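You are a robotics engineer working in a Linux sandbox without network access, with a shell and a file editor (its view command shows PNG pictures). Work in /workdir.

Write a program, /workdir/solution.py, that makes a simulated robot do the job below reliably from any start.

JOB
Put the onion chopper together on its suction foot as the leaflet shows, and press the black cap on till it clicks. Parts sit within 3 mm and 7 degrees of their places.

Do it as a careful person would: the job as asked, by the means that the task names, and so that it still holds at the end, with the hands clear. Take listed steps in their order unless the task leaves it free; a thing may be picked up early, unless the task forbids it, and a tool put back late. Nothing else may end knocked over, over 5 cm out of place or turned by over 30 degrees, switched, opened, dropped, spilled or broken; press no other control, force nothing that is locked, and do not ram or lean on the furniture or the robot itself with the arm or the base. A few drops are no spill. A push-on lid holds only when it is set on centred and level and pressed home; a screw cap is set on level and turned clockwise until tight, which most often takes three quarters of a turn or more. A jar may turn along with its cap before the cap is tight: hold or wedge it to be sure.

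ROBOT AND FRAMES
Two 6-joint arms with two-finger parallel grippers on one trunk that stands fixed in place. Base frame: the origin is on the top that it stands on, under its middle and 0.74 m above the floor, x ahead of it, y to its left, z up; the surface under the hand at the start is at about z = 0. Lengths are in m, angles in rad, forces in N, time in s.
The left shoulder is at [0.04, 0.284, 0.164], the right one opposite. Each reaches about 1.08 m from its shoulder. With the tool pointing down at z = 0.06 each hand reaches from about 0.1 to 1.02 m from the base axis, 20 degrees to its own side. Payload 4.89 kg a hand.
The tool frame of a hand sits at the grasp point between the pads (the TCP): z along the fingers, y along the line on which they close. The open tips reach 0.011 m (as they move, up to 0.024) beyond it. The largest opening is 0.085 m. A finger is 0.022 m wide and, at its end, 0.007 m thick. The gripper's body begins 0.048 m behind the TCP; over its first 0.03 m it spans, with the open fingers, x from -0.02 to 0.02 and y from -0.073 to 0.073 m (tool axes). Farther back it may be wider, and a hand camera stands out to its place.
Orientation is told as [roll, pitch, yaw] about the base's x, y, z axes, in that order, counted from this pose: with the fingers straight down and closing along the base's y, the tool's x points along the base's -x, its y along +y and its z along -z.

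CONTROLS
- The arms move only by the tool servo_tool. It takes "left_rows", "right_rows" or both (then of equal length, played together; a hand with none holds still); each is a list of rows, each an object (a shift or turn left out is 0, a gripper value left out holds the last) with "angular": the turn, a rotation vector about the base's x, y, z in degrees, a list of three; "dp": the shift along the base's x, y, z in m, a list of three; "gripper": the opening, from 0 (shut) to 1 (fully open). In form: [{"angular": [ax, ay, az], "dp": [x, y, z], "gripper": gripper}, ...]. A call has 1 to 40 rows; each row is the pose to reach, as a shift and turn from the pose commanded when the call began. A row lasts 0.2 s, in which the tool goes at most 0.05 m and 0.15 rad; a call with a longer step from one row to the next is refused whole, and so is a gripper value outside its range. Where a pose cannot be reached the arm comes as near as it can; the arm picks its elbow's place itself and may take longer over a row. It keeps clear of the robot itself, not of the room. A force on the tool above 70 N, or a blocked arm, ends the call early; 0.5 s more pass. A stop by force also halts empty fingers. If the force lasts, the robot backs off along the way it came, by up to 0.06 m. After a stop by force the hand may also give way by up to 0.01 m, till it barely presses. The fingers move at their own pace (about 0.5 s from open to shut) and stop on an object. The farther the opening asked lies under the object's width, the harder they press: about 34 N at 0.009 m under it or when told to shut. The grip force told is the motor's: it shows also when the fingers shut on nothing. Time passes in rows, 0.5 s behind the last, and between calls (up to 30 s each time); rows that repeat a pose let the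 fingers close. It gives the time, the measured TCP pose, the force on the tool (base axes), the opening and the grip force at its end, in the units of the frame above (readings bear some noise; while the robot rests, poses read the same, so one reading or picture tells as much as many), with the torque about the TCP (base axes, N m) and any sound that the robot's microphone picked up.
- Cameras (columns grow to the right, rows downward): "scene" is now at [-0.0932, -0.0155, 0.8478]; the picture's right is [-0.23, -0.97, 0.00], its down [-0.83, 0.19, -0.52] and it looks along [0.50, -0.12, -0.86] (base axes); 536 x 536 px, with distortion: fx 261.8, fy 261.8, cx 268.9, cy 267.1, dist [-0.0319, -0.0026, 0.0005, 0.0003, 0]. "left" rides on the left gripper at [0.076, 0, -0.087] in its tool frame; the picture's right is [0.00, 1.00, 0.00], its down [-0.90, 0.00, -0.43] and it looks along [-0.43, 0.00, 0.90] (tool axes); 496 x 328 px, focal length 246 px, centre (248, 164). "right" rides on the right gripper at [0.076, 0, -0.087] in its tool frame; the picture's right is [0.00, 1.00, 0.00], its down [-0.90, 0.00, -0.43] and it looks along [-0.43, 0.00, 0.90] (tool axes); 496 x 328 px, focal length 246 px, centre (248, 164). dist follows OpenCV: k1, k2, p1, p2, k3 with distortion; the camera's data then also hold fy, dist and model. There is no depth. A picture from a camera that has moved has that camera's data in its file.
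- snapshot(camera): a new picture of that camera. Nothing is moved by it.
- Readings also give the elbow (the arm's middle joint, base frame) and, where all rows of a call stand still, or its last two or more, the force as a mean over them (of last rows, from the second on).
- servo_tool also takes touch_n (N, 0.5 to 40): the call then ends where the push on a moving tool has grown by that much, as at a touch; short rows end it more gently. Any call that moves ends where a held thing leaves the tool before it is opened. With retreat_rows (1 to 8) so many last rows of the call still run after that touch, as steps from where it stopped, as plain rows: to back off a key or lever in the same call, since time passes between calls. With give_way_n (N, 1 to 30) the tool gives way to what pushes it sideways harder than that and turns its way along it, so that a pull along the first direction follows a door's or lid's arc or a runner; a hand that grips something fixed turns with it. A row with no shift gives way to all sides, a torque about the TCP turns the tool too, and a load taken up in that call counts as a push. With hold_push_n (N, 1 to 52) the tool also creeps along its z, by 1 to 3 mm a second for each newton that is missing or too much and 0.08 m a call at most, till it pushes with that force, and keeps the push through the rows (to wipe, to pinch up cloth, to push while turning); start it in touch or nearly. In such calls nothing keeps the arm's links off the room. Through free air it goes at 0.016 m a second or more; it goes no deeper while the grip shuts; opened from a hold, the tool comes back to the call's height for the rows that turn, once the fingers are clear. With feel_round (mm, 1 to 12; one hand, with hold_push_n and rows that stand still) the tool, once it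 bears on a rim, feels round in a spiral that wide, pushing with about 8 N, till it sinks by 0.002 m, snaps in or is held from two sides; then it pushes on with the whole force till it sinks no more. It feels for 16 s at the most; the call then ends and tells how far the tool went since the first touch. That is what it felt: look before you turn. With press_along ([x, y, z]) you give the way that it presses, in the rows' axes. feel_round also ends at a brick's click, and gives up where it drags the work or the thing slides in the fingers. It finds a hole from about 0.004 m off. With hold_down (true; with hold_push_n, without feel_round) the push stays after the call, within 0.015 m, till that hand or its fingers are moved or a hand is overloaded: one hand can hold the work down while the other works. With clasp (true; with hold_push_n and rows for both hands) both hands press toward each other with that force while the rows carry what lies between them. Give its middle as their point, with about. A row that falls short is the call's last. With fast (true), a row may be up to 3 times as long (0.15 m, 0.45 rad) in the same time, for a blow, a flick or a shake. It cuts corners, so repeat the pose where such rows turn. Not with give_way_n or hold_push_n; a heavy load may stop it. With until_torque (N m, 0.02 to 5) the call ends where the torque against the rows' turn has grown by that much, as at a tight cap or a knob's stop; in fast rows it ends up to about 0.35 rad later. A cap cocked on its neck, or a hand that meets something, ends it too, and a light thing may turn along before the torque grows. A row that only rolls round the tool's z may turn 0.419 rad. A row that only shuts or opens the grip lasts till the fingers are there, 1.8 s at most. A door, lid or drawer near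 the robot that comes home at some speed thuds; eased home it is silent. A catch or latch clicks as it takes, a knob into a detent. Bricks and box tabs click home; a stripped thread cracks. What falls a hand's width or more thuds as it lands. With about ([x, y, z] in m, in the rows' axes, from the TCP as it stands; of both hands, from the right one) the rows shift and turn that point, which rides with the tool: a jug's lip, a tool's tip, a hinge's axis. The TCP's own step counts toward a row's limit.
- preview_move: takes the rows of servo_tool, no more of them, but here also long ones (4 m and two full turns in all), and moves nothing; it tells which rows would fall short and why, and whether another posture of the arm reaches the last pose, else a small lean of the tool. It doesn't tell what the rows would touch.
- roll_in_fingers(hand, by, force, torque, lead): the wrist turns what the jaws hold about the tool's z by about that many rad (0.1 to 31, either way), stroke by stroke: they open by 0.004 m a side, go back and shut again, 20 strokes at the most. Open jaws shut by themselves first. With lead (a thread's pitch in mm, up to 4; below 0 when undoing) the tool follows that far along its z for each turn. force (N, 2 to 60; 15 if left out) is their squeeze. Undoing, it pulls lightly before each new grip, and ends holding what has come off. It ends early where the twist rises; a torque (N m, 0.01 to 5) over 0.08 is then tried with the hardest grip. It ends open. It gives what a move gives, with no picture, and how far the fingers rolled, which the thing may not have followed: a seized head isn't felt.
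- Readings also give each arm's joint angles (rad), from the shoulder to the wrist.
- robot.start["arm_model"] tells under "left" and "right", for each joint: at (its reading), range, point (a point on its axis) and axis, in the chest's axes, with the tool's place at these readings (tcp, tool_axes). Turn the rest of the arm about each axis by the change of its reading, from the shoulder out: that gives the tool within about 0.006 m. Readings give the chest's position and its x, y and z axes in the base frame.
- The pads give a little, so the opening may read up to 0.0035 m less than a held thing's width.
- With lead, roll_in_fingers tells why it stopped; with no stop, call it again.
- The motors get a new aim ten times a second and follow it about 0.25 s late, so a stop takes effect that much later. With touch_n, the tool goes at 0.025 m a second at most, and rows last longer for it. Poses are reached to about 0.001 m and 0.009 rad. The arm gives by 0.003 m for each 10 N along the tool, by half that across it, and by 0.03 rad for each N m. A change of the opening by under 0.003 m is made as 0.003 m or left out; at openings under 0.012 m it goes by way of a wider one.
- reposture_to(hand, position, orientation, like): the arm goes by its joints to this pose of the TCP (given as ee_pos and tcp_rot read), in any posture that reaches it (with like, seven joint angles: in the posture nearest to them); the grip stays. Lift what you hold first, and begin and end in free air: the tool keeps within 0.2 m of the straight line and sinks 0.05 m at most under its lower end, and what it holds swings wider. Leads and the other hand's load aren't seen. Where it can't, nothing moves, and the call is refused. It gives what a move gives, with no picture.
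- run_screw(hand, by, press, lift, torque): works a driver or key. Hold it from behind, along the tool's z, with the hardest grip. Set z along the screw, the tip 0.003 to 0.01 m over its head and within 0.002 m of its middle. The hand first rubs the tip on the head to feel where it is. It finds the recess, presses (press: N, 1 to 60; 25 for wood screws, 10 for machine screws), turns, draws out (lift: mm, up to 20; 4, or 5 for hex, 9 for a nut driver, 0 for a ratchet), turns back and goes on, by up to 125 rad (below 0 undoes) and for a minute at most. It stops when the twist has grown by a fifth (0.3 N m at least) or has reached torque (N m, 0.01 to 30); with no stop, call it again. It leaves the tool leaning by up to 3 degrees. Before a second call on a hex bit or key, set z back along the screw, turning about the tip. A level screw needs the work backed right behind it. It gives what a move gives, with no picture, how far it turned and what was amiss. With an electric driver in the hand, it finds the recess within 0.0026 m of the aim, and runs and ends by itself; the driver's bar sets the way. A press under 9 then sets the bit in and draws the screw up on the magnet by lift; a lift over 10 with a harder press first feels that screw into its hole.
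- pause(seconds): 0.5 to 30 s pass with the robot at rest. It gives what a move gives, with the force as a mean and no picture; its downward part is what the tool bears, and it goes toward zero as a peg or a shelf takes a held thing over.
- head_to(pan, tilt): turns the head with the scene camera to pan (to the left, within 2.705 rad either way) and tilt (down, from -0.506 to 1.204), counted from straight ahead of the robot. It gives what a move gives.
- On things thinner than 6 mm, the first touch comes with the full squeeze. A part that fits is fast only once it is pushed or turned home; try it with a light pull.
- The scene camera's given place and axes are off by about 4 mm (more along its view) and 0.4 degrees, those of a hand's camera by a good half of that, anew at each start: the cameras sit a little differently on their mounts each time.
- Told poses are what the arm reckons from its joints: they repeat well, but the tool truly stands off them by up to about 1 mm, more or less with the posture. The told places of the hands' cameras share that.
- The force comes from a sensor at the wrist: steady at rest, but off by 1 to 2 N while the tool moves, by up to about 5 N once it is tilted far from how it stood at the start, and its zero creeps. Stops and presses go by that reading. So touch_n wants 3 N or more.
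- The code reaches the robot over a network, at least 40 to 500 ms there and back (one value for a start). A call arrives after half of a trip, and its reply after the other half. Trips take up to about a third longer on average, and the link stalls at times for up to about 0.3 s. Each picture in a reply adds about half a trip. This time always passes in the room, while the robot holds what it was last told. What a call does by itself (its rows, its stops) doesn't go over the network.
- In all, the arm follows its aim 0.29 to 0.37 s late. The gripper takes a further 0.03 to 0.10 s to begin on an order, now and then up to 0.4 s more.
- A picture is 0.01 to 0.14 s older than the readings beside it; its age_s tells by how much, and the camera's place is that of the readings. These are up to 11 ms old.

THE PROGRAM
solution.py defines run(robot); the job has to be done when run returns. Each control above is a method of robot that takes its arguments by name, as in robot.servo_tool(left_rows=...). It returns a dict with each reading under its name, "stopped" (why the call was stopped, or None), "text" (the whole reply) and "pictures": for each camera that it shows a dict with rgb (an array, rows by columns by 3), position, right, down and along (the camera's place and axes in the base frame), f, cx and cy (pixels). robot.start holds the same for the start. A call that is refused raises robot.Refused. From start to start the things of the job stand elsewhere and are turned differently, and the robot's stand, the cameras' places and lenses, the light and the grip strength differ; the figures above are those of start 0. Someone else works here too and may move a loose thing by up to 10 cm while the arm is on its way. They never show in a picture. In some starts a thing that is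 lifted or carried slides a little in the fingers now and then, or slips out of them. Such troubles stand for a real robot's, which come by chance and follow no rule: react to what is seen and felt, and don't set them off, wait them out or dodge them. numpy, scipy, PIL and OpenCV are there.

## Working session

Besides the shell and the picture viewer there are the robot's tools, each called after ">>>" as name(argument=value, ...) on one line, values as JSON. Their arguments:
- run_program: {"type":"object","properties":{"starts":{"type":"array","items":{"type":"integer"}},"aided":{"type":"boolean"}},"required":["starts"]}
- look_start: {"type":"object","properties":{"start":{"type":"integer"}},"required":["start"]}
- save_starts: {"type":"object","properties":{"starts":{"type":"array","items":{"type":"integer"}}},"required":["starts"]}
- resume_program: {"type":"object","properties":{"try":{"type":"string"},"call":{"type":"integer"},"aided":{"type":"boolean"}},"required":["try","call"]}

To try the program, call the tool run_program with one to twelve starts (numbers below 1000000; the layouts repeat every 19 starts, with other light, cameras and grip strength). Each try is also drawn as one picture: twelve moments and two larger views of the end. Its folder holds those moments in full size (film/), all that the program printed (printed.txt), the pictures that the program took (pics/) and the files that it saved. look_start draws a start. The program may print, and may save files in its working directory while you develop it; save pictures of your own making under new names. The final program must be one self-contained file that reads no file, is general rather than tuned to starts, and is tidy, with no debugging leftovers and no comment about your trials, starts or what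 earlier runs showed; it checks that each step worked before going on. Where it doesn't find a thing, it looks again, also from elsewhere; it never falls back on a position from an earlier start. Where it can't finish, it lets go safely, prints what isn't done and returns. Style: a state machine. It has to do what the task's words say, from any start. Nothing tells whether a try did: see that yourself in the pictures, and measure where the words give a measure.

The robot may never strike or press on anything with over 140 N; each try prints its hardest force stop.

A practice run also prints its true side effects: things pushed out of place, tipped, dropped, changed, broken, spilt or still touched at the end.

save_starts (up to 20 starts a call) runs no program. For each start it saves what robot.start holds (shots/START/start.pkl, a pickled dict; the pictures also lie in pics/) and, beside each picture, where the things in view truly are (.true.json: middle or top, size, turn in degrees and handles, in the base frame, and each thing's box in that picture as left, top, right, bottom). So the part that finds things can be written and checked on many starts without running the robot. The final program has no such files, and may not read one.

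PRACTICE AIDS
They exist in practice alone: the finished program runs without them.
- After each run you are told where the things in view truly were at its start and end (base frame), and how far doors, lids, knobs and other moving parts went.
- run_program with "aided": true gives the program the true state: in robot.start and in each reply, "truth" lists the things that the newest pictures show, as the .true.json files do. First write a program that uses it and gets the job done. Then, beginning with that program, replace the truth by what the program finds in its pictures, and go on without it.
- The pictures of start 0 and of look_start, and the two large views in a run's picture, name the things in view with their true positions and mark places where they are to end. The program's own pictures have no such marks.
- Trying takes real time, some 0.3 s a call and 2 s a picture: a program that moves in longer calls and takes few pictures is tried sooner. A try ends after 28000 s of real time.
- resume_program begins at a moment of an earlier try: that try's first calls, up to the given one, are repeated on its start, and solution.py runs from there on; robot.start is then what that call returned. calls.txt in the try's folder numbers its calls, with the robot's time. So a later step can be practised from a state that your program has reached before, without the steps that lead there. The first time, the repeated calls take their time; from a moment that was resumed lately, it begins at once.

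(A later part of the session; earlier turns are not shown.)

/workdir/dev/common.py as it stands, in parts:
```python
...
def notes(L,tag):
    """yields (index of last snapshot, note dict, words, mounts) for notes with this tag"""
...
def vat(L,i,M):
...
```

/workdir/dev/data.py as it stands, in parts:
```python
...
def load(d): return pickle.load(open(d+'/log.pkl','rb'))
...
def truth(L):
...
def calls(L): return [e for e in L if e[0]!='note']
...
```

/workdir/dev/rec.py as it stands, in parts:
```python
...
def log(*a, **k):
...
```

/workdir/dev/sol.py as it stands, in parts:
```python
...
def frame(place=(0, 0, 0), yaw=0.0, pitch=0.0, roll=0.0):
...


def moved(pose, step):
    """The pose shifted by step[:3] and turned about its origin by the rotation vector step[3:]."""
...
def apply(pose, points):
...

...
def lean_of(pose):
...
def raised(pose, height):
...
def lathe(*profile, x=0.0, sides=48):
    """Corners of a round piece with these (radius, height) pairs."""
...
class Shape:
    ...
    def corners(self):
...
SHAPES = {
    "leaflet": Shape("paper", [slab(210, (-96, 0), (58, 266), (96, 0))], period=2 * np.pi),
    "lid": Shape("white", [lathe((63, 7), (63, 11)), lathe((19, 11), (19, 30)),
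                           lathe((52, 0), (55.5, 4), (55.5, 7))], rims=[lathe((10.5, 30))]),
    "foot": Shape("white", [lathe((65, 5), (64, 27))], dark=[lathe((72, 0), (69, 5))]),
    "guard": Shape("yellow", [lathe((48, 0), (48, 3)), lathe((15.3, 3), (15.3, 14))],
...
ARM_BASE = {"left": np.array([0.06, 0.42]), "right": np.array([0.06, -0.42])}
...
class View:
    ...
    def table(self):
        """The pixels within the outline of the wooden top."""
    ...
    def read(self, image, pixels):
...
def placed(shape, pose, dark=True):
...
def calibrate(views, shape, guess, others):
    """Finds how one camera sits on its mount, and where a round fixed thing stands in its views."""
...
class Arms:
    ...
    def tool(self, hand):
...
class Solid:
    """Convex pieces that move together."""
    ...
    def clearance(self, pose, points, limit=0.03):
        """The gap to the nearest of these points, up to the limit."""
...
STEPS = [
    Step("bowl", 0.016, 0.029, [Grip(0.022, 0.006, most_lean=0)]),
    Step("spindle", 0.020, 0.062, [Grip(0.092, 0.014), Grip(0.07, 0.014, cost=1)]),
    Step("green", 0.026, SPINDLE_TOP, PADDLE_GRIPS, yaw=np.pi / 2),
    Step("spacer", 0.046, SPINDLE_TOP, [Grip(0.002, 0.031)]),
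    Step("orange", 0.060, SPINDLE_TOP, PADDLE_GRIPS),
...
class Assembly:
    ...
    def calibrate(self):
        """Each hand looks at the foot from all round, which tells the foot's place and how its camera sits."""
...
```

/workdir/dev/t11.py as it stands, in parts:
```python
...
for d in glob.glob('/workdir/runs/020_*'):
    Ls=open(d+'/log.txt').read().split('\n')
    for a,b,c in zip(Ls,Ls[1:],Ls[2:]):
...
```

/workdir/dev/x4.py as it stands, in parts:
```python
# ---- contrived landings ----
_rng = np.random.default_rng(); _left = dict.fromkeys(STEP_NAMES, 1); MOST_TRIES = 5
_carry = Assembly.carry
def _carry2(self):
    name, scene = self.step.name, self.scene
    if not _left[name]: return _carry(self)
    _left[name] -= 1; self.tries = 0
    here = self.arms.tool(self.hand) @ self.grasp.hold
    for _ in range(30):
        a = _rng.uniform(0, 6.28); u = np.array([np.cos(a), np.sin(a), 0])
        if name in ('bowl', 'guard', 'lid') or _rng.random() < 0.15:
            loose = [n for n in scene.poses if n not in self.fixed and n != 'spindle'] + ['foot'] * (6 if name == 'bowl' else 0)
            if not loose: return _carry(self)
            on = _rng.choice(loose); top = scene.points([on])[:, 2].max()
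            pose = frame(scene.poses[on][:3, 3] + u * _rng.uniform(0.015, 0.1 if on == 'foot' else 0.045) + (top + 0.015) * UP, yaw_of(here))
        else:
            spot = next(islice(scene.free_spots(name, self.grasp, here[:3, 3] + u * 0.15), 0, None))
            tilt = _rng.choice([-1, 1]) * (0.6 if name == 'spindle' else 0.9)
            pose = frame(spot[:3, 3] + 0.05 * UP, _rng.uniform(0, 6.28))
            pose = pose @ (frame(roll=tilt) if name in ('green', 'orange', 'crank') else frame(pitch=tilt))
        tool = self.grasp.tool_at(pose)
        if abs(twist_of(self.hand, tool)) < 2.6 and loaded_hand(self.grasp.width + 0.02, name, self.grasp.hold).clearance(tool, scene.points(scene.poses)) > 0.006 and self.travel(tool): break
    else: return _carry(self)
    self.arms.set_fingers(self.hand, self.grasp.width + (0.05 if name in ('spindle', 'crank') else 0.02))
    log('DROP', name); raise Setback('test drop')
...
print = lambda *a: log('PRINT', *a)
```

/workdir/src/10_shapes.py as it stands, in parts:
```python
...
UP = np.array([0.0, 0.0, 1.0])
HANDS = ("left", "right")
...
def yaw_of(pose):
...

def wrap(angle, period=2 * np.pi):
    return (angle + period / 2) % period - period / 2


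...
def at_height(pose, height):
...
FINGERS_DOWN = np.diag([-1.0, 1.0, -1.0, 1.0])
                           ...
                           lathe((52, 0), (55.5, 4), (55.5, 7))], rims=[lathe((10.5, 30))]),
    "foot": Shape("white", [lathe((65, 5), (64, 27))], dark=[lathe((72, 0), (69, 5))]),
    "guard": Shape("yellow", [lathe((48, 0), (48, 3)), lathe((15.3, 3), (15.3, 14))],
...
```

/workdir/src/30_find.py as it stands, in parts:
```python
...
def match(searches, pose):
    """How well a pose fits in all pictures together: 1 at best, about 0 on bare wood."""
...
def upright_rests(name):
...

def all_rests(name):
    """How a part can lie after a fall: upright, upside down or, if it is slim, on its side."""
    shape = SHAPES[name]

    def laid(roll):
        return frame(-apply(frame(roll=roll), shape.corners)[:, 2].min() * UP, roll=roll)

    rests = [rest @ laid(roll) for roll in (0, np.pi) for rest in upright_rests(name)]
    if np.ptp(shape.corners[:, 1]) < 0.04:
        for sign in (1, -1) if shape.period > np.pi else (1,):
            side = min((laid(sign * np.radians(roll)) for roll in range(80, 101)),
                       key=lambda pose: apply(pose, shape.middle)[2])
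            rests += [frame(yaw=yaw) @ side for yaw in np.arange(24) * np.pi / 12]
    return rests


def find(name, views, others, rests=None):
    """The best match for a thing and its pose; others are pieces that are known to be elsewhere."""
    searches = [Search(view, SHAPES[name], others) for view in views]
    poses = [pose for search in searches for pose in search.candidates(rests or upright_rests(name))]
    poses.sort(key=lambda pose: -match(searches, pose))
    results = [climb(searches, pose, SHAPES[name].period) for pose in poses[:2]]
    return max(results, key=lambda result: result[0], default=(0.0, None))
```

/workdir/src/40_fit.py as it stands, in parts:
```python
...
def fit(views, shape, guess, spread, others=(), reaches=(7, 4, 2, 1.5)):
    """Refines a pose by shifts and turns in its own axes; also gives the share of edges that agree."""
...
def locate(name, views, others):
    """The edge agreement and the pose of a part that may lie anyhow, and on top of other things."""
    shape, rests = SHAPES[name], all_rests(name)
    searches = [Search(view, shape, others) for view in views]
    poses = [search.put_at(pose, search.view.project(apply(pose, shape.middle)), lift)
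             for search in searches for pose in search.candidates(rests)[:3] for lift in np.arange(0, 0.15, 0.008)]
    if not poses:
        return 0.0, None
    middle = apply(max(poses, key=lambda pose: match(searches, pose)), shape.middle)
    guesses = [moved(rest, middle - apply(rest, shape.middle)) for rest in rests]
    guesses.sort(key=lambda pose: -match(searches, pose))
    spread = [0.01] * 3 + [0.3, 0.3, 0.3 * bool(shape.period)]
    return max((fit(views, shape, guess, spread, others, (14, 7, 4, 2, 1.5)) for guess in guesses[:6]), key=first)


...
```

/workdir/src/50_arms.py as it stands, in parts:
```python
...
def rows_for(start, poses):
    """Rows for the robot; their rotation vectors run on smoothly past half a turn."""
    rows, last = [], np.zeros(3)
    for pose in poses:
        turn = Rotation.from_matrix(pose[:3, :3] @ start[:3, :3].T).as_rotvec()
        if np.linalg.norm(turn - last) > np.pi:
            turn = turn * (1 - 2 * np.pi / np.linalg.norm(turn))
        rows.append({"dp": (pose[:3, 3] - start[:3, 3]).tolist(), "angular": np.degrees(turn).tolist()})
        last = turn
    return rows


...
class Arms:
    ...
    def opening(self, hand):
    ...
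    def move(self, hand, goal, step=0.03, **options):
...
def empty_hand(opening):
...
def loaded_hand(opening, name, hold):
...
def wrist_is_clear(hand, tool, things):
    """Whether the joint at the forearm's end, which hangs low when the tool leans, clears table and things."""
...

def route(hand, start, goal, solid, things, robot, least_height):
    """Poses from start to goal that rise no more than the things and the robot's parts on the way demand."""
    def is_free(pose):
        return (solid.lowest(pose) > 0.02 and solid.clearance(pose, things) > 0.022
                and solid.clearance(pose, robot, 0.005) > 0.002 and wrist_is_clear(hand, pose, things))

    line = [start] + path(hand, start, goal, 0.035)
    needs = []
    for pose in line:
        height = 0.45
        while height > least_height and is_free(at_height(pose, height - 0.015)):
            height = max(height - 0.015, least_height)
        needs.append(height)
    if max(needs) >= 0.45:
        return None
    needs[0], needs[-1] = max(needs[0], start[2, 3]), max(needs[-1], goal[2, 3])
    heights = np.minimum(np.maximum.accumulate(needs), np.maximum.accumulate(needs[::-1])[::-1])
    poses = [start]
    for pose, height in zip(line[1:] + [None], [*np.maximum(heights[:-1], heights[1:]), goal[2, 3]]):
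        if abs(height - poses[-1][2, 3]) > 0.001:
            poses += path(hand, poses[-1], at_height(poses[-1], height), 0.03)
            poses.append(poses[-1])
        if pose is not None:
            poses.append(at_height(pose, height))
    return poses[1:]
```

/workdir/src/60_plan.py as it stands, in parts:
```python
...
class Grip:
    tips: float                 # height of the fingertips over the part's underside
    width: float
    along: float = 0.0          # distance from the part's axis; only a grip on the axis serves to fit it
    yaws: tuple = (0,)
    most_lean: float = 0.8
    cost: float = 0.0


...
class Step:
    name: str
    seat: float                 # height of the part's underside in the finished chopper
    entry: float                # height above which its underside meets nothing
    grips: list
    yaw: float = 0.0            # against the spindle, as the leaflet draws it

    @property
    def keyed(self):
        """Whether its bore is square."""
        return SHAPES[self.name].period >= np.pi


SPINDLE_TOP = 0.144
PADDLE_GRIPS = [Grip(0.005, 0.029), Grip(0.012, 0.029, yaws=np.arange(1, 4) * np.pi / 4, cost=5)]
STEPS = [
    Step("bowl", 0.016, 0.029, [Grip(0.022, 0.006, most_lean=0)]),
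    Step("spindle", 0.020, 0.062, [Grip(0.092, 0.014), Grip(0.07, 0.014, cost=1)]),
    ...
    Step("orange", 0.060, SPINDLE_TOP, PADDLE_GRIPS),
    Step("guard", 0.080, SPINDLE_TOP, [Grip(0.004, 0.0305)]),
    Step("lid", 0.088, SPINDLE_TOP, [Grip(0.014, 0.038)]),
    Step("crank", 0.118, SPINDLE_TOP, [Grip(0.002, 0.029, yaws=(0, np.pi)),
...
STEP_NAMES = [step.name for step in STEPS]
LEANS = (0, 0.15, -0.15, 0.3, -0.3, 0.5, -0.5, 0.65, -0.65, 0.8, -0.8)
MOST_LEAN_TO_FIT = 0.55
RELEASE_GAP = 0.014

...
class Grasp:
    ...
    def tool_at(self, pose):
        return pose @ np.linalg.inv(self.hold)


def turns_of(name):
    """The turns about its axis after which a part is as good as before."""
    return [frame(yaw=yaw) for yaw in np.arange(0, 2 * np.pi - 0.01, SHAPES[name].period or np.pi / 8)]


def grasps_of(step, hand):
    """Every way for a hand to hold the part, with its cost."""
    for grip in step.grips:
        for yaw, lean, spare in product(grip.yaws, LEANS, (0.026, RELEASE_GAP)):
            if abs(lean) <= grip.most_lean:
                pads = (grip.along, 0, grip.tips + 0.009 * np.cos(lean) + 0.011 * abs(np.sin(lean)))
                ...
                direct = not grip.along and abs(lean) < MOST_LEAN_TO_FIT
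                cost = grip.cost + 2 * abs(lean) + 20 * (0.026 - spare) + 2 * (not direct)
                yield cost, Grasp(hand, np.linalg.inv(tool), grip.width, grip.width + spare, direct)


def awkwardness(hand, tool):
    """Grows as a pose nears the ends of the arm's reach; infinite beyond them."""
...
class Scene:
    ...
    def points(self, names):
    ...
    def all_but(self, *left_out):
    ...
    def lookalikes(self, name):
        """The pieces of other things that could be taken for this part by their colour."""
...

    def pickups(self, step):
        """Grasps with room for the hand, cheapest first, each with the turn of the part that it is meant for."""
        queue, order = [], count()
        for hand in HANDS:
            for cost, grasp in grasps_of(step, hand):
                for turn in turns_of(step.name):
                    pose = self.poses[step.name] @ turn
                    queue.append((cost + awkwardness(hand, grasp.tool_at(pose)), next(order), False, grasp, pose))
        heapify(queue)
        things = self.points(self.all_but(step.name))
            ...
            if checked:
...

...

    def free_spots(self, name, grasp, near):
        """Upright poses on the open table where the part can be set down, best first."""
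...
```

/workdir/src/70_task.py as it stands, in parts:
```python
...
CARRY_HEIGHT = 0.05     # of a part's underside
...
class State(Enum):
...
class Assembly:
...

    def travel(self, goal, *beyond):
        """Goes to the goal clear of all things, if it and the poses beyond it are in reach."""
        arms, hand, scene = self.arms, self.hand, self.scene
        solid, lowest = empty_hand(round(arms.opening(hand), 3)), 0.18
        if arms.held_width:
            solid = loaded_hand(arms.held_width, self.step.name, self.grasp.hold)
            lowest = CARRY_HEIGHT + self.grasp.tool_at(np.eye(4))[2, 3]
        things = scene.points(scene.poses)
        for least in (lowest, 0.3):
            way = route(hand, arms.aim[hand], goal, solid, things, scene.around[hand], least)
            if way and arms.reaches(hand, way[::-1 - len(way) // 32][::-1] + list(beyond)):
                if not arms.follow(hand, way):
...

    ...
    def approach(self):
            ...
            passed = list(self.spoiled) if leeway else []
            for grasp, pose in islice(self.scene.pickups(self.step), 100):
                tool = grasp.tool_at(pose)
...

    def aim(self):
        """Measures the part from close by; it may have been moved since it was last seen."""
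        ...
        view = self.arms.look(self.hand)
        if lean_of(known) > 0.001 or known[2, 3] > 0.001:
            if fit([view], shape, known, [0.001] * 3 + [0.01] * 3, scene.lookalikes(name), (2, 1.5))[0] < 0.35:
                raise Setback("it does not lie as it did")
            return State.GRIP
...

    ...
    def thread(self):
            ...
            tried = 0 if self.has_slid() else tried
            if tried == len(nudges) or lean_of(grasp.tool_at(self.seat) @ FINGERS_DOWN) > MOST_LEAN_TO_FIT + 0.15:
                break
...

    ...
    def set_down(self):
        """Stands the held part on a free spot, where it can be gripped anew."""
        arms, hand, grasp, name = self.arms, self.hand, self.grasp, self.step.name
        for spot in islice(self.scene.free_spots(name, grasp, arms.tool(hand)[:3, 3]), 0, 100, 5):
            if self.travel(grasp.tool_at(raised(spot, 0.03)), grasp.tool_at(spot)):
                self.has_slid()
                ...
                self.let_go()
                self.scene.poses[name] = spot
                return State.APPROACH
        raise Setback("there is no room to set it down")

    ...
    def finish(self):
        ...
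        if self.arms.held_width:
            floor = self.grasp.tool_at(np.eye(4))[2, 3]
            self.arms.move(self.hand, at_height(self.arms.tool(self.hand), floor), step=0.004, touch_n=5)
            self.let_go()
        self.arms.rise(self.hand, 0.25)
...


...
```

View /workdir/pics/b.png

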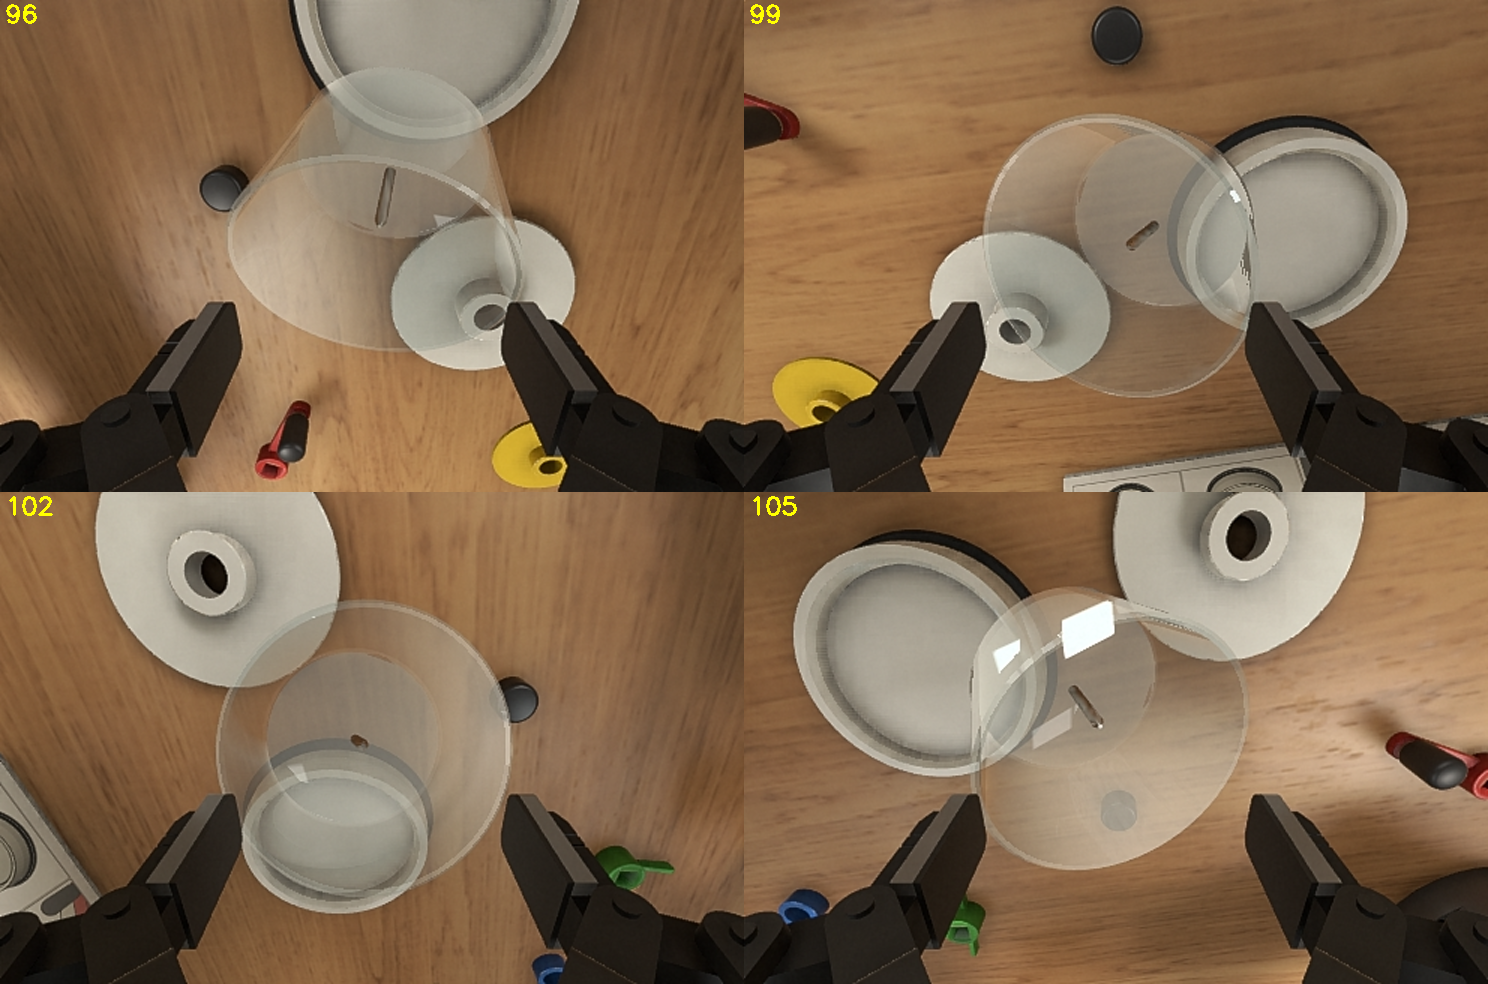

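```bash
cd /workdir; python3 - <<'E'
def sub(f,a,b,n=1):
    s=open(f).read(); assert s.count(a)>=1,(f,a); open(f,'w').write(s.replace(a,b) if n==0 else s.replace(a,b,n))
f='src/30_find.py'
s=open(f).read()
a=s.index('def all_rests'); b=s.index('def find(')
s=s[:a]+'''def all_rests(name):
    """How a part can lie after a fall: a wide one leans on something, a slim one may turn over."""
    shape = SHAPES[name]

    def laid(degrees):
        turned = frame(roll=np.radians(degrees))
        return raised(turned, -apply(turned, shape.corners)[:, 2].min())

    rests = upright_rests(name)
    if np.ptp(shape.corners[:, 1]) > 0.04:
        return rests + [frame(yaw=yaw) @ laid(18) for yaw in np.arange(8) * np.pi / 4]
    rests += [rest @ laid(180) for rest in rests]
    for sign in (1, -1) if shape.period > np.pi else (1,):
        side = min((laid(sign * degrees) for degrees in range(80, 101)), key=lambda pose: apply(pose, shape.middle)[2])
        rests += [frame(yaw=yaw) @ side for yaw in np.arange(24) * np.pi / 12]
    return rests


def tumble(searches, pose):
    """Shifts and turns a pose every way while the match grows."""
    shape, score = searches[0].shape, match(searches, pose)
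    ways = np.diag([1] * 3 + [2.5 / np.ptp(shape.corners, axis=0).max()] * 3)
    for step in (0.006, 0.003, 0.0015):
        for _ in range(6):
            before = score
            for way in np.vstack([ways, -ways]):
                other = pose @ frame(shape.middle) @ moved(np.eye(4), step * way) @ frame(-shape.middle)
                score, pose = max((score, pose), (match(searches, other), other), key=first)
            if score == before:
                break
    return pose


'''+s[b:]
open(f,'w').write(s)
sub('src/40_fit.py','''    return max((fit(views, shape, guess, spread, others, (14, 7, 4, 2, 1.5)) for guess in guesses[:6]), key=first)
''','''    guesses = guesses[:6] + [tumble(searches, guess) for guess in guesses[:6]]
    return max((fit(views, shape, guess, spread, others, (14, 7, 4, 2, 1.5)) for guess in guesses), key=first)
''')
E
cd dev; cat > loc.py <<'E'
from common import *
import glob,time
np.set_printoptions(precision=1,suppress=True)
def cases(*pats):
    for d in sorted(sum([glob.glob('/workdir/runs/'+p) for p in pats],[])):
        L=load(d); C=calls(L)
        for i,k,w,M in notes(L,'locate'):
            if not k['count'] or not k['truth']: continue
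            idx=[j for j in range(i+1) if C[j][0]=='snapshot'][-k['count']:]
            yield d.split('/')[-1],w[0],w[2],[vat(L,j,M) for j in idx],k['others'],k['truth']
def err(name,p,t):
    c=SHAPES[name].corners; h=(c.min(0)+c.max(0))/2
    return (apply(p,h)-t['centre'])*1000
if __name__=='__main__':
    names=[a for a in sys.argv[1:] if a in SHAPES]
    for d,n,name,V,others,t in cases(*[a for a in sys.argv[1:] if a not in SHAPES]):
        if names and name not in names: continue
        t0=time.time(); a,p=locate(name,V,others)
        print(d,n,name,len(V),'%.2f'%a,*(() if p is None else (err(name,p,t),'tilt %.0f'%np.degrees(lean_of(p)))),'true',t['tilt'],'z',t['centre'][2],'%.0fs'%(time.time()-t0),flush=True)
E
python3 loc.py '021_*'
```

```text
021_start60 130 bowl 4 0.78 [ 0.4 -1.  -1.9] tilt 0 true 0 z 0.04 7s
021_start60 169 bowl 4 0.82 [ 0.4 -0.8 -1.9] tilt 1 true 0 z 0.04 7s
021_start60 208 bowl 4 0.77 [ 0.4 -0.9 -2. ] tilt 0 true 0 z 0.04 7s
021_start61 106 bowl 4 0.69 [ 0.2 -1.  -1.7] tilt 0 true 0 z 0.04 7s
021_start61 152 bowl 4 0.78 [-0.4 -0.2 -1.1] tilt 11 true 11 z 0.061 7s
021_start61 192 bowl 4 0.80 [-0.6  0.  -1.2] tilt 11 true 11 z 0.061 7s
021_start61 205 bowl 4 0.79 [-0.6 -0.1 -1.2] tilt 11 true 11 z 0.061 7s
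021_start61 248 bowl 4 0.84 [-0.7  0.2 -1.1] tilt 11 true 11 z 0.061 7s
021_start62 105 bowl 4 0.77 [ 0.6 -1.1 -1.3] tilt 23 true 23 z 0.057 7s
021_start62 118 bowl 4 0.75 [ 0.7 -1.  -1.3] tilt 23 true 23 z 0.057 8s
021_start62 164 bowl 4 0.82 [ 0.3 -1.2 -2. ] tilt 22 true 23 z 0.057 8s
021_start62 177 bowl 4 0.74 [ 0.2 -1.3 -1.8] tilt 22 true 23 z 0.057 7s
021_start62 223 bowl 4 0.79 [-0.2 -1.5 -1.6] tilt 21 true 21 z 0.056 7s
021_start65 109 bowl 4 0.78 [-0.3  0.6 -1.5] tilt 12 true 12 z 0.05 4s
021_start65 121 bowl 4 0.82 [ 0.3  0.8 -1.2] tilt 13 true 12 z 0.05 5s
021_start65 161 bowl 4 0.81 [ 0.1  0.8 -1.1] tilt 13 true 12 z 0.05 5s
021_start65 173 bowl 4 0.84 [ 1.   0.8 -1.1] tilt 13 true 12 z 0.05 5s
021_start65 244 spindle 4 0.95 [-0.7 -0.4 -2. ] tilt 94 true 94 z 0.013 4s
021_start65 284 spindle 4 0.97 [-0.7 -0.3 -1.9] tilt 94 true 94 z 0.013 4s
021_start65 324 spindle 4 0.96 [-0.8 -0.7 -2.9] tilt 94 true 94 z 0.013 4s
```

```bash
cd /workdir/dev; cat > t13.py <<'E'
from common import *
import glob,collections
np.set_printoptions(precision=2,suppress=True)
runs=[(d,load(d)) for d in sorted(glob.glob('/workdir/runs/020_*'))[:8]]
for r,h in ((64,27),(64,28),(63.7,28),(63.5,28)):
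    foot=Shape("white", [lathe((65, 5), (r, h))], dark=[lathe((72, 0), (69, 5))])
    R=[];A=[];Z=[];X=[]
    for d,L in runs:
        C=calls(L); Mn={}
        for i,k,w,M in notes(L,'cal'):
            idx=[j for j in range(i+1) if C[j][0]=='snapshot'][-5:]
            V=[v for v in (vat(L,j,{}) for j in idx) if v.hand==k['hand']]
            a,m,f=calibrate(V,foot,k['foot'],[]); Mn[k['hand']]=m; A.append(a); R.append(m[:3,3]*1000)
        for i,k,w,M in notes(L,'fit'):
            if w[2] not in ('guard','lid','spacer'): continue
            v=vat(L,i,Mn); p=k['pose']
            if p[2,3]>0.01:
                idx=[j for j in range(i+1) if C[j][0]=='snapshot'][-2:]
                seat=[s.seat for s in STEPS if s.name==w[2]][0]
                if w[2]!='spacer': Z.append((fit([vat(L,j,Mn) for j in idx],SHAPES[w[2]],p,[.003]*3+[0]*3,reaches=(2,1.5))[1][2,3]-seat)*1000)
            elif w[2] in v.truth:
                q=fit([v],SHAPES[w[2]],p,[.01,.01,0,0,0,0],reaches=(2,1.5))[1]
                X.append(v.tool[:2,:2].T@(q[:2,3]-v.truth[w[2]]['centre'][:2])*1000)
    print(r,h,'agree',np.mean(A).round(3),'mount',np.mean(R,0),np.std(R,0),'z',np.mean(Z).round(2),'aim',np.mean(X,0),np.std(X,0),flush=True)
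E
python3 t13.py
```

```text
64 27 agree 0.914 mount [ 0.07 -0.95  0.56] [1.29 1.6  3.13] z -1.22 aim [ 0.29 -0.08] [0.89 0.77]
64 28 agree 0.916 mount [ 0.07 -0.55 -0.22] [1.29 1.6  3.13] z -0.31 aim [-0.06 -0.08] [0.9  0.76]
63.7 28 agree 0.911 mount [ 0.06 -0.72  0.23] [1.29 1.6  3.12] z -0.8 aim [ 0.12 -0.08] [0.89 0.77]
63.5 28 agree 0.906 mount [ 0.06 -0.83  0.52] [1.29 1.59 3.12] z -1.13 aim [ 0.24 -0.08] [0.89 0.77]
```

```bash
cd /workdir; python3 - <<'E'
def sub(f,a,b,n=1):
    s=open(f).read(); assert s.count(a)>=1,(f,a); open(f,'w').write(s.replace(a,b) if n==0 else s.replace(a,b,n))
sub('src/10_shapes.py','lathe((65, 5), (64, 27))','lathe((65, 5), (64, 28))')
sub('src/40_fit.py','''    return max((fit(views, shape, guess, spread, others, (14, 7, 4, 2, 1.5)) for guess in guesses), key=first)
''','''    fits = [fit(views, shape, guess, spread, others, (14, 7, 4, 2, 1.5)) for guess in guesses]
    agreement, pose = max(fits, key=lambda each: each[0] + 0.02 * each[1][2, 2])
    corners, standing = apply(pose, shape.corners), frame((*pose[:2, 3], 0), yaw_of(pose))
    if abs(corners - apply(standing, shape.corners)).max() < 0.003:
        return agreement, standing
    return agreement, raised(pose, max(0.0, -corners[:, 2].min()))
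''')
f='src/60_plan.py'
sub(f,'''def grasps_of(''','''def stand_ins(name, pose):
    """The poses that a part can be taken to have. One that lies on its side rolls till it fits the fingers."""
    if SHAPES[name].period < np.pi and lean_of(pose) > 0.8:
        pose = pose @ frame(yaw=np.arctan2(pose[2, 1], pose[2, 0]))
    ends = [pose, pose @ frame(0.014 * UP, roll=np.pi)] if name == "spacer" else [pose]
    return [end @ turn for end in ends for turn in turns_of(name)]


def grasps_of(''')
sub(f,'''                for turn in turns_of(step.name):
                    pose = self.poses[step.name] @ turn
                    queue''','''                for pose in stand_ins(step.name, self.poses[step.name]):
                    queue''')
sub(f,'most_lean=0)','most_lean=0.15)')
sub('src/70_task.py','''            if fit([view], shape, known, [0.001] * 3 + [0.01] * 3, scene.lookalikes(name), (2, 1.5))[0] < 0.35:
''','''            spread = [0.001, 0.001, 0.001, 0.01, 0.01, 0.3 * bool(shape.period)]
            if fit([view], shape, known, spread, scene.lookalikes(name), (4, 2, 1.5))[0] < 0.35:
''')
E
cd dev; cat > t14.py <<'E'
"""how often has a lying part no grasp"""
from common import *
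import glob,collections,time
rng=np.random.default_rng(0); R=collections.defaultdict(list)
for d in sorted(glob.glob('/workdir/runs/020_*')):
    L=load(d); sc=Scene(L[0][2]); P={}
    for l in open(d+'/log.txt'):
        w=l.replace('[',' ').replace(']',' ').split()
        if w[1]=='find' and w[2] not in P and w[5]!='None': P[w[2]]=frame(np.array(w[5:8],float)/1000)
    P['leaflet']=P['leaflet']
    sc.foot={h:P['foot'] for h in HANDS}
    for name in sys.argv[1:]:
        k=STEP_NAMES.index(name)
        for rep in range(4):
            sc.poses=dict(P)
            for s in STEPS[:k]: sc.poses[s.name]=raised(P['foot'],s.seat)
            rests=[r for r in all_rests(name) if 1.2<lean_of(r)<2]
            for _ in range(100):
                u=rng.uniform(0,.6); p=moved(rests[rng.integers(len(rests))],(1-u)*P[name][:3,3]+u*P['foot'][:3,3]+np.r_[rng.normal(0,.03,2),0])
                if Solid(placed(SHAPES[name],np.eye(4))).clearance(p,np.vstack([sc.points(sc.all_but(name)),sc.around['left']]))>0.002: break
            sc.poses[name]=p; t=time.time()
            g=next(sc.pickups(STEPS[k]),None); R[name].append(g is not None)
            if g is None: print(d[-7:],name,p[:2,3].round(2),'axis',p[:2,2].round(1),'foot',P['foot'][:2,3].round(2),'%.0fs'%(time.time()-t))
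print({k:np.mean(v) for k,v in R.items()})
E
python3 t14.py spindle spacer cap crank green | tail -42
```

```text
start69 cap [0.13 0.03] axis [ 0. -1.] foot [ 0.27 -0.1 ] 0s
start69 crank [ 0.19 -0.22] axis [0.7 0.7] foot [ 0.27 -0.1 ] 0s
start69 crank [ 0.2  -0.28] axis [1.  0.3] foot [ 0.27 -0.1 ] 0s
start69 green [0.17 0.12] axis [-0.3  1. ] foot [ 0.27 -0.1 ] 0s
start69 green [0.13 0.26] axis [-0.3  1. ] foot [ 0.27 -0.1 ] 0s
start69 green [0.13 0.21] axis [-0.7 -0.7] foot [ 0.27 -0.1 ] 0s
start69 green [0.1  0.21] axis [0. 1.] foot [ 0.27 -0.1 ] 0s
start70 spindle [ 0.26 -0.03] axis [-1.   0.3] foot [ 0.37 -0.05] 0s
start70 spindle [ 0.27 -0.07] axis [0.5 0.9] foot [ 0.37 -0.05] 0s
start70 spindle [ 0.29 -0.09] axis [-1.   0.3] foot [ 0.37 -0.05] 0s
start70 cap [ 0.26 -0.06] axis [1.  0.3] foot [ 0.37 -0.05] 0s
start70 green [0.45 0.1 ] axis [-0.9 -0.5] foot [ 0.37 -0.05] 0s
start71 spindle [0.41 0.08] axis [ 0.7 -0.7] foot [ 0.37 -0.05] 0s
start71 cap [ 0.35 -0.14] axis [0.7 0.7] foot [ 0.37 -0.05] 0s
start71 cap [ 0.29 -0.12] axis [0.3 1. ] foot [ 0.37 -0.05] 0s
start71 crank [ 0.19 -0.05] axis [0. 1.] foot [ 0.37 -0.05] 0s
start71 green [0.39 0.07] axis [-1.  -0.3] foot [ 0.37 -0.05] 0s
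start71 green [0.43 0.11] axis [ 0.9 -0.5] foot [ 0.37 -0.05] 0s
start72 spindle [0.21 0.27] axis [-0.5  0.9] foot [ 0.37 -0.05] 0s
start72 spindle [0.24 0.26] axis [-0.7  0.7] foot [ 0.37 -0.05] 0s
start72 cap [ 0.48 -0.12] axis [ 0.9 -0.5] foot [ 0.37 -0.05] 0s
start72 cap [ 0.49 -0.12] axis [ 1. -0.] foot [ 0.37 -0.05] 0s
start72 crank [ 0.25 -0.16] axis [-0.7 -0.7] foot [ 0.37 -0.05] 0s
start73 cap [ 0.32 -0.13] axis [0. 1.] foot [ 0.37 -0.  ] 0s
start73 cap [ 0.31 -0.14] axis [0.5 0.9] foot [ 0.37 -0.  ] 0s
start73 cap [ 0.32 -0.11] axis [0.7 0.7] foot [ 0.37 -0.  ] 0s
start73 cap [ 0.27 -0.15] axis [0. 1.] foot [ 0.37 -0.  ] 0s
start73 crank [ 0.37 -0.2 ] axis [-0.7  0.7] foot [ 0.37 -0.  ] 0s
start73 green [0.35 0.18] axis [ 0.7 -0.7] foot [ 0.37 -0.  ] 0s
start74 spindle [ 0.22 -0.09] axis [-1.   0.3] foot [ 0.32 -0.2 ] 0s
start74 spindle [0.25 0.02] axis [ 0.5 -0.9] foot [ 0.32 -0.2 ] 0s
start74 spindle [ 0.18 -0.05] axis [ 0.3 -1. ] foot [ 0.32 -0.2 ] 0s
start74 spindle [ 0.24 -0.04] axis [-0.3 -1. ] foot [ 0.32 -0.2 ] 0s
start74 cap [ 0.38 -0.31] axis [-0.9  0.5] foot [ 0.32 -0.2 ] 0s
start74 cap [ 0.44 -0.19] axis [-1.   0.3] foot [ 0.32 -0.2 ] 0s
start74 crank [ 0.14 -0.28] axis [ 0. -1.] foot [ 0.32 -0.2 ] 0s
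start74 crank [ 0.13 -0.19] axis [-1.   0.3] foot [ 0.32 -0.2 ] 0s
start74 crank [ 0.15 -0.21] axis [0. 1.] foot [ 0.32 -0.2 ] 0s
start74 crank [ 0.14 -0.21] axis [-0.3 -1. ] foot [ 0.32 -0.2 ] 0s
start75 cap [ 0.31 -0.14] axis [0.9 0.5] foot [ 0.37 -0.05] 0s
start75 cap [ 0.29 -0.1 ] axis [0.3 1. ] foot [ 0.37 -0.05] 0s
{'spindle': np.float64(0.6041666666666666), 'spacer': np.float64(1.0), 'cap': np.float64(0.625), 'crank': np.float64(0.6041666666666666), 'green': np.float64(0.7291666666666666)}
```

```bash
cd /workdir; python3 - <<'E'
def sub(f,a,b,n=1):
    s=open(f).read(); assert s.count(a)>=1,(f,a); open(f,'w').write(s.replace(a,b) if n==0 else s.replace(a,b,n))
f='src/50_arms.py'
sub(f,'''def route(hand, start, goal, solid, things, robot, least_height):''','''def route(hand, start, goal, solid, things, robot, ground_gap):''')
sub(f,'''        return (solid.lowest(pose) > 0.02 and solid.clearance(pose, things) > 0.022
                and solid.clearance(pose, robot, 0.005) > 0.002 and wrist_is_clear(hand, pose, things))
''','''        return (solid.clearance(pose, things) > 0.022 and solid.clearance(pose, robot, 0.005) > 0.002
                and wrist_is_clear(hand, pose, things))
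''')
sub(f,'''    needs = []
''','''    least_height = ground_gap + max(pose[2, 3] - solid.lowest(pose) for pose in line)
    needs = []
''')
f='src/60_plan.py'
sub(f,'most_lean: float = 0.8','most_lean: float = np.pi')
sub(f,'Grip(0.004, 0.0305)','Grip(0.004, 0.0305, most_lean=0.8)'); sub(f,'Grip(0.014, 0.038)','Grip(0.014, 0.038, most_lean=0.8)')
sub(f,'''LEANS = (0, 0.15, -0.15, 0.3, -0.3, 0.5, -0.5, 0.65, -0.65, 0.8, -0.8)
MOST_LEAN_TO_FIT = 0.55
''','''
# Angles between the fingers and a part's axis. The greater ones serve for a part that has fallen over.
LEANS = [0] + [sign * lean for lean in (0.15, 0.3, 0.5, 0.65, 0.8, 1.3, 1.6, 1.9, 2.2) for sign in (1, -1)]
MOST_LEAN_TO_FIT = 0.55
MOST_LEAN_TO_STAND = 1.0
''')
sub(f,'''        return pose @ np.linalg.inv(self.hold)
''','''        return pose @ np.linalg.inv(self.hold)

    def lean_at(self, pose):
        return lean_of(self.tool_at(pose) @ FINGERS_DOWN)

    @property
    def can_stand_it(self):
        return self.lean_at(np.eye(4)) < MOST_LEAN_TO_STAND
''')
sub(f,'''2 * (not direct)
''','''2 * (not direct) + 5 * (abs(lean) > MOST_LEAN_TO_STAND)
''')
sub(f,'''    def pickups(self, step):
        """Grasps with room for the hand, cheapest first, each with the turn of the part that it is meant for."""
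        queue, order = [], count()
''','''    def pickups(self, step, where):
        """Grasps with room for the hand, cheapest first, each with the turn of the part that it is meant for."""
        queue, order, poses = [], count(), stand_ins(step.name, where)
''')
sub(f,'for pose in stand_ins(step.name, self.poses[step.name]):','for pose in poses:')
s=open(f).read(); a=s.index('    def free_spots')
s=s[:a]+'''    def free_spots(self, step, grasp, near):
        """Poses on the open table for the held part, best first: upright, else lying where it can be righted."""
        things, rest, options = self.points(self.poses), np.eye(4), []
        obstacles = np.vstack([things, self.around[grasp.hand]])
        solid = loaded_hand(grasp.width + RELEASE_GAP, step.name, grasp.hold)
        if not grasp.can_stand_it:
            rest = min((pose for side in all_rests(step.name) if lean_of(side) < 2
                        for pose in stand_ins(step.name, side)), key=grasp.lean_at)
        for place in product(np.arange(0.22, 0.52, 0.03), np.arange(-0.48, 0.49, 0.03)):
            room = np.linalg.norm(obstacles[:, :2] - place, axis=1).min()
            if room > 0.04 and min(np.linalg.norm(base - place) for base in ARM_BASE.values()) > 0.28:
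                for yaw in np.arange(8) * np.pi / 4:
                    pose = frame((*place, 0), yaw) @ rest
                    options.append((40 * max(0.11 - room, 0) + 2 * np.linalg.norm(near[:2] - place)
                                    + awkwardness(grasp.hand, grasp.tool_at(pose)), pose))
        for cost, pose in sorted(options, key=first):
            tool = grasp.tool_at(pose)
            if cost < np.inf and solid.clearance(tool, obstacles) > 0.012 and wrist_is_clear(grasp.hand, tool, things):
                if grasp.can_stand_it or sum(then.can_stand_it for then, _ in islice(self.pickups(step, pose), 3)) == 3:
                    yield pose
'''
open(f,'w').write(s)
f='src/70_task.py'
sub(f,'''    def travel(self, goal, *beyond):''','''    @property
    def solid(self):
        """The working hand, with the part that it holds."""
        if self.arms.held_width:
            return loaded_hand(self.arms.held_width, self.step.name, self.grasp.hold)
        return empty_hand(round(self.arms.opening(self.hand), 3))

    def travel(self, goal, *beyond):''')
sub(f,'''        solid, lowest = empty_hand(round(arms.opening(hand), 3)), 0.18
        if arms.held_width:
            solid = loaded_hand(arms.held_width, self.step.name, self.grasp.hold)
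            lowest = CARRY_HEIGHT + self.grasp.tool_at(np.eye(4))[2, 3]
        things = scene.points(scene.poses)
        for least in (lowest, 0.3):
            way = route(hand, arms.aim[hand], goal, solid, things, scene.around[hand], least)
''','''        solid, things = self.solid, scene.points(scene.poses)
        for ground_gap in (CARRY_HEIGHT if arms.held_width else 0.17, 0.27):
            way = route(hand, arms.aim[hand], goal, solid, things, scene.around[hand], ground_gap)
''')
sub(f,'self.scene.pickups(self.step), 100','self.scene.pickups(self.step, self.scene.poses[name]), 100')
sub(f,'lean_of(grasp.tool_at(self.seat) @ FINGERS_DOWN) > MOST','grasp.lean_at(self.seat) > MOST')
sub(f,'''        """Stands the held part on a free spot, where it can be gripped anew."""
        arms, hand, grasp, name = self.arms, self.hand, self.grasp, self.step.name
        for spot in islice(self.scene.free_spots(name, grasp, arms.tool(hand)[:3, 3]), 0, 100, 5):
''','''        """Puts the held part on a free spot, where it can be gripped anew."""
        arms, hand, grasp = self.arms, self.hand, self.grasp
        for spot in islice(self.scene.free_spots(self.step, grasp, arms.tool(hand)[:3, 3]), 0, 100, 5):
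''')
sub(f,'''                self.scene.poses[name] = spot
                return State.APPROACH
''','''                self.scene.poses[self.step.name] = spot
                return State.APPROACH if is_standing(spot) else State.INSPECT
''')
sub(f,'if lean_of(known) > 0.001 or known[2, 3] > 0.001:','if not is_standing(known):')
sub(f,'''            floor = self.grasp.tool_at(np.eye(4))[2, 3]
            self.arms.move(self.hand, at_height(self.arms.tool(self.hand), floor), step=0.004, touch_n=5)
''','''            tool = self.arms.tool(self.hand)
            self.arms.move(self.hand, raised(tool, -self.solid.lowest(tool)), step=0.004, touch_n=5)
''')
sub('src/10_shapes.py','''def wrap(''','''def is_standing(pose):
    """Whether a thing stands level on the table."""
    return lean_of(pose) < 0.001 and abs(pose[2, 3]) < 0.001


def wrap(''')
sub('dev/t14.py','sc.pickups(STEPS[k])','sc.pickups(STEPS[k],p)')
sub('dev/t14.py',"            if g is None","""            if g and not g[0].can_stand_it:
                del sc.poses[name]; t=time.time(); s=next(islice(sc.free_spots(STEPS[k],g[0],p[:3,3]),0,None),None); print('  move',name,None if s is None else s[:2,3].round(2),'%.0fs'%(time.time()-t))
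            if g is None""")
sub('dev/t14.py','range(4)','range(2)')
sub('dev/x4.py','scene.free_spots(name,','scene.free_spots(self.step,')
E
cd dev; time python3 t14.py spindle cap crank green | tail -52
```

```text
  move cap [0.4  0.03] 0s
  move crank [ 0.34 -0.33] 1s
start58 cap [ 0.29 -0.08] axis [0.9 0.5] foot [ 0.38 -0.1 ] 0s
  move cap [ 0.31 -0.27] 0s
  move crank [0.22 0.  ] 0s
  move spindle [0.34 0.12] 0s
  move cap [0.22 0.03] 0s
start59 cap [ 0.32 -0.08] axis [-1.   0.3] foot [ 0.27 -0.15] 0s
  move crank [0.22 0.06] 0s
  move spindle [0.4  0.12] 0s
  move cap [ 0.34 -0.24] 0s
  move cap [ 0.4  -0.24] 0s
start64 crank [ 0.26 -0.15] axis [-0.3  1. ] foot [ 0.38 -0.05] 0s
  move crank [ 0.22 -0.15] 1s
  move green [0.28 0.12] 0s
  move crank [ 0.34 -0.27] 0s
  move crank [0.22 0.09] 0s
  move green [0.22 0.18] 0s
  move spindle [0.4  0.18] 0s
  move spindle [ 0.34 -0.45] 0s
  move cap [ 0.22 -0.18] 0s
  move crank [ 0.37 -0.27] 0s
  move crank [0.22 0.09] 0s
  move green [0.37 0.15] 0s
  move cap [ 0.4  -0.24] 1s
  move crank [ 0.22 -0.15] 0s
  move green [0.25 0.12] 0s
  move spindle [0.37 0.18] 0s
start73 cap [ 0.38 -0.09] axis [1.  0.3] foot [ 0.37 -0.  ] 0s
  move cap [ 0.31 -0.18] 0s
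  move spindle [ 0.25 -0.03] 0s
  move cap [ 0.43 -0.36] 1s
  move cap [ 0.43 -0.36] 0s
  move crank [ 0.22 -0.03] 0s
  move crank [ 0.34 -0.45] 0s
start75 cap [ 0.28 -0.05] axis [-0.3  1. ] foot [ 0.37 -0.05] 0s
{'spindle': np.float64(1.0), 'cap': np.float64(0.8333333333333334), 'crank': np.float64(0.9583333333333334), 'green': np.float64(1.0)}
real	0m24.928s
user	0m25.899s
sys	0m0.144s
```

```bash
cd /workdir; sed -i 's/MOST_TRIES = 5/MOST_TRIES = 7/' dev/x4.py; cat src/*.py dev/rec.py dev/x4.py > solution.py; python3 -m py_compile solution.py
cat > dev/rv.sh <<'E'
#!/bin/bash
for d in /workdir/runs/$1; do echo == $(basename $d); grep -E 'DROP|SKIP|PRINT|locate|STOPPED|APPROACH ->.*(False|lean 0.[1-9]|lean 1)|INSPECT -> CHECK|SET_DOWN|CHECK ->' $d/log.txt | grep -v 'test drop' | sed -e 's/cpu.*//' -e 's/APPROACH -> AIM/grasp/' -e 's/CHECK -> .*/ok/' -e 's/the held thing left.*/slip/' | cut -c1-130; done
E
chmod +x dev/rv.sh
```

```text
(no output)
```

>>> run_program(starts=[66,67,68], aided=true)

```text
start 66: the program ran to its end; ended at 816 s after 382 calls; force stops 0; side effects: none; picture: runs/022_start66/film.png
truly, at the start (base frame, m): crank chopper bowl middle [0.371, 0.127, 0.04], turned 62.0 degrees; square spindle middle [0.247, 0.019, 0.062], turned 28.0 degrees; green paddle middle [0.237, 0.174, 0.01], turned 61.0 degrees; spacer ring middle [0.38, 0.288, 0.007], turned 16.0 degrees; orange paddle middle [0.273, 0.314, 0.01], turned 83.0 degrees; splash guard middle [0.379, -0.252, 0.007], turned 170.0 degrees; crank chopper lid middle [0.285, -0.407, 0.015], turned -70.0 degrees; crank middle [0.1, -0.142, 0.022], turned 13.0 degrees; spindle cap middle [0.179, -0.253, 0.008], turned 34.0 degrees; leaflet middle [0.673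, -0.053, 0.133], turned -92.0 degrees
truly, at the end (base frame, m): crank chopper bowl middle [0.37, -0.049, 0.056], turned 85.0 degrees; square spindle middle [0.371, 0.149, 0.062], turned -90.0 degrees; green paddle middle [0.237, 0.174, 0.01], turned 61.0 degrees; spacer ring middle [0.38, 0.288, 0.007], turned 16.0 degrees; orange paddle middle [0.273, 0.314, 0.01], turned 83.0 degrees; splash guard middle [0.379, -0.252, 0.007], turned 170.0 degrees; crank chopper lid middle [0.283, -0.407, 0.015], turned -70.0 degrees; crank middle [0.1, -0.142, 0.022], turned 13.0 degrees; spindle cap middle [0.179, -0.253, 0.008], turned 34.0 degrees

start 67: the program ran to its end; ended at 2026 s after 892 calls; force stops 0; side effects: none; picture: runs/022_start67/film.png
truly, at the start (base frame, m): crank chopper bowl middle [0.457, 0.308, 0.04], turned 79.0 degrees; square spindle middle [0.016, 0.132, 0.062], turned -108.0 degrees; green paddle middle [0.343, 0.09, 0.01], turned 122.0 degrees; spacer ring middle [0.209, 0.313, 0.007], turned -129.0 degrees; orange paddle middle [0.222, 0.169, 0.01], turned 130.0 degrees; splash guard middle [0.38, -0.253, 0.007], turned 0.0 degrees; crank chopper lid middle [0.189, -0.251, 0.015], turned 77.0 degrees; crank middle [0.275, -0.388, 0.022], turned -29.0 degrees; spindle cap middle [0.12, 0.016, 0.008], turned 146.0 degrees; leaflet middle [0.587, -0.049, 0.133], turned -90.0 degrees
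truly, at the end (base frame, m): crank chopper bowl middle [0.271, -0.05, 0.056], turned 53.0 degrees; orange paddle middle [0.292, 0.102, 0.014], turned -64.0 degrees; crank chopper lid middle [0.272, -0.051, 0.103], turned -29.0 degrees; crank middle [0.271, -0.082, 0.14], turned -91.0 degrees; spindle cap middle [0.272, -0.051, 0.143], turned -106.0 degrees

start 68: the program ran to its end; ended at 2121 s after 849 calls; force stops 0; side effects: none; picture: runs/022_start68/film.png
truly, at the start (base frame, m): crank chopper bowl middle [0.439, 0.133, 0.04], turned 98.0 degrees; square spindle middle [0.36, -0.176, 0.062], turned 177.0 degrees; green paddle middle [0.293, 0.148, 0.01], turned -137.0 degrees; spacer ring middle [0.372, 0.296, 0.007], turned -48.0 degrees; orange paddle middle [0.456, 0.347, 0.01], turned 98.0 degrees; splash guard middle [0.464, -0.254, 0.007], turned 84.0 degrees; crank chopper lid middle [0.134, -0.227, 0.015], turned -167.0 degrees; crank middle [0.338, -0.303, 0.022], turned 118.0 degrees; spindle cap middle [0.197, -0.392, 0.008], turned -136.0 degrees; leaflet middle [0.685, 0.051, 0.133], turned -87.0 degrees
truly, at the end (base frame, m): crank chopper bowl middle [0.37, -0.05, 0.056], turned -5.0 degrees; crank chopper lid middle [0.371, -0.05, 0.103], turned -49.0 degrees; crank middle [0.371, -0.081, 0.14], turned -90.0 degrees; spindle cap middle [0.37, -0.05, 0.143], turned -72.0 degrees
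```

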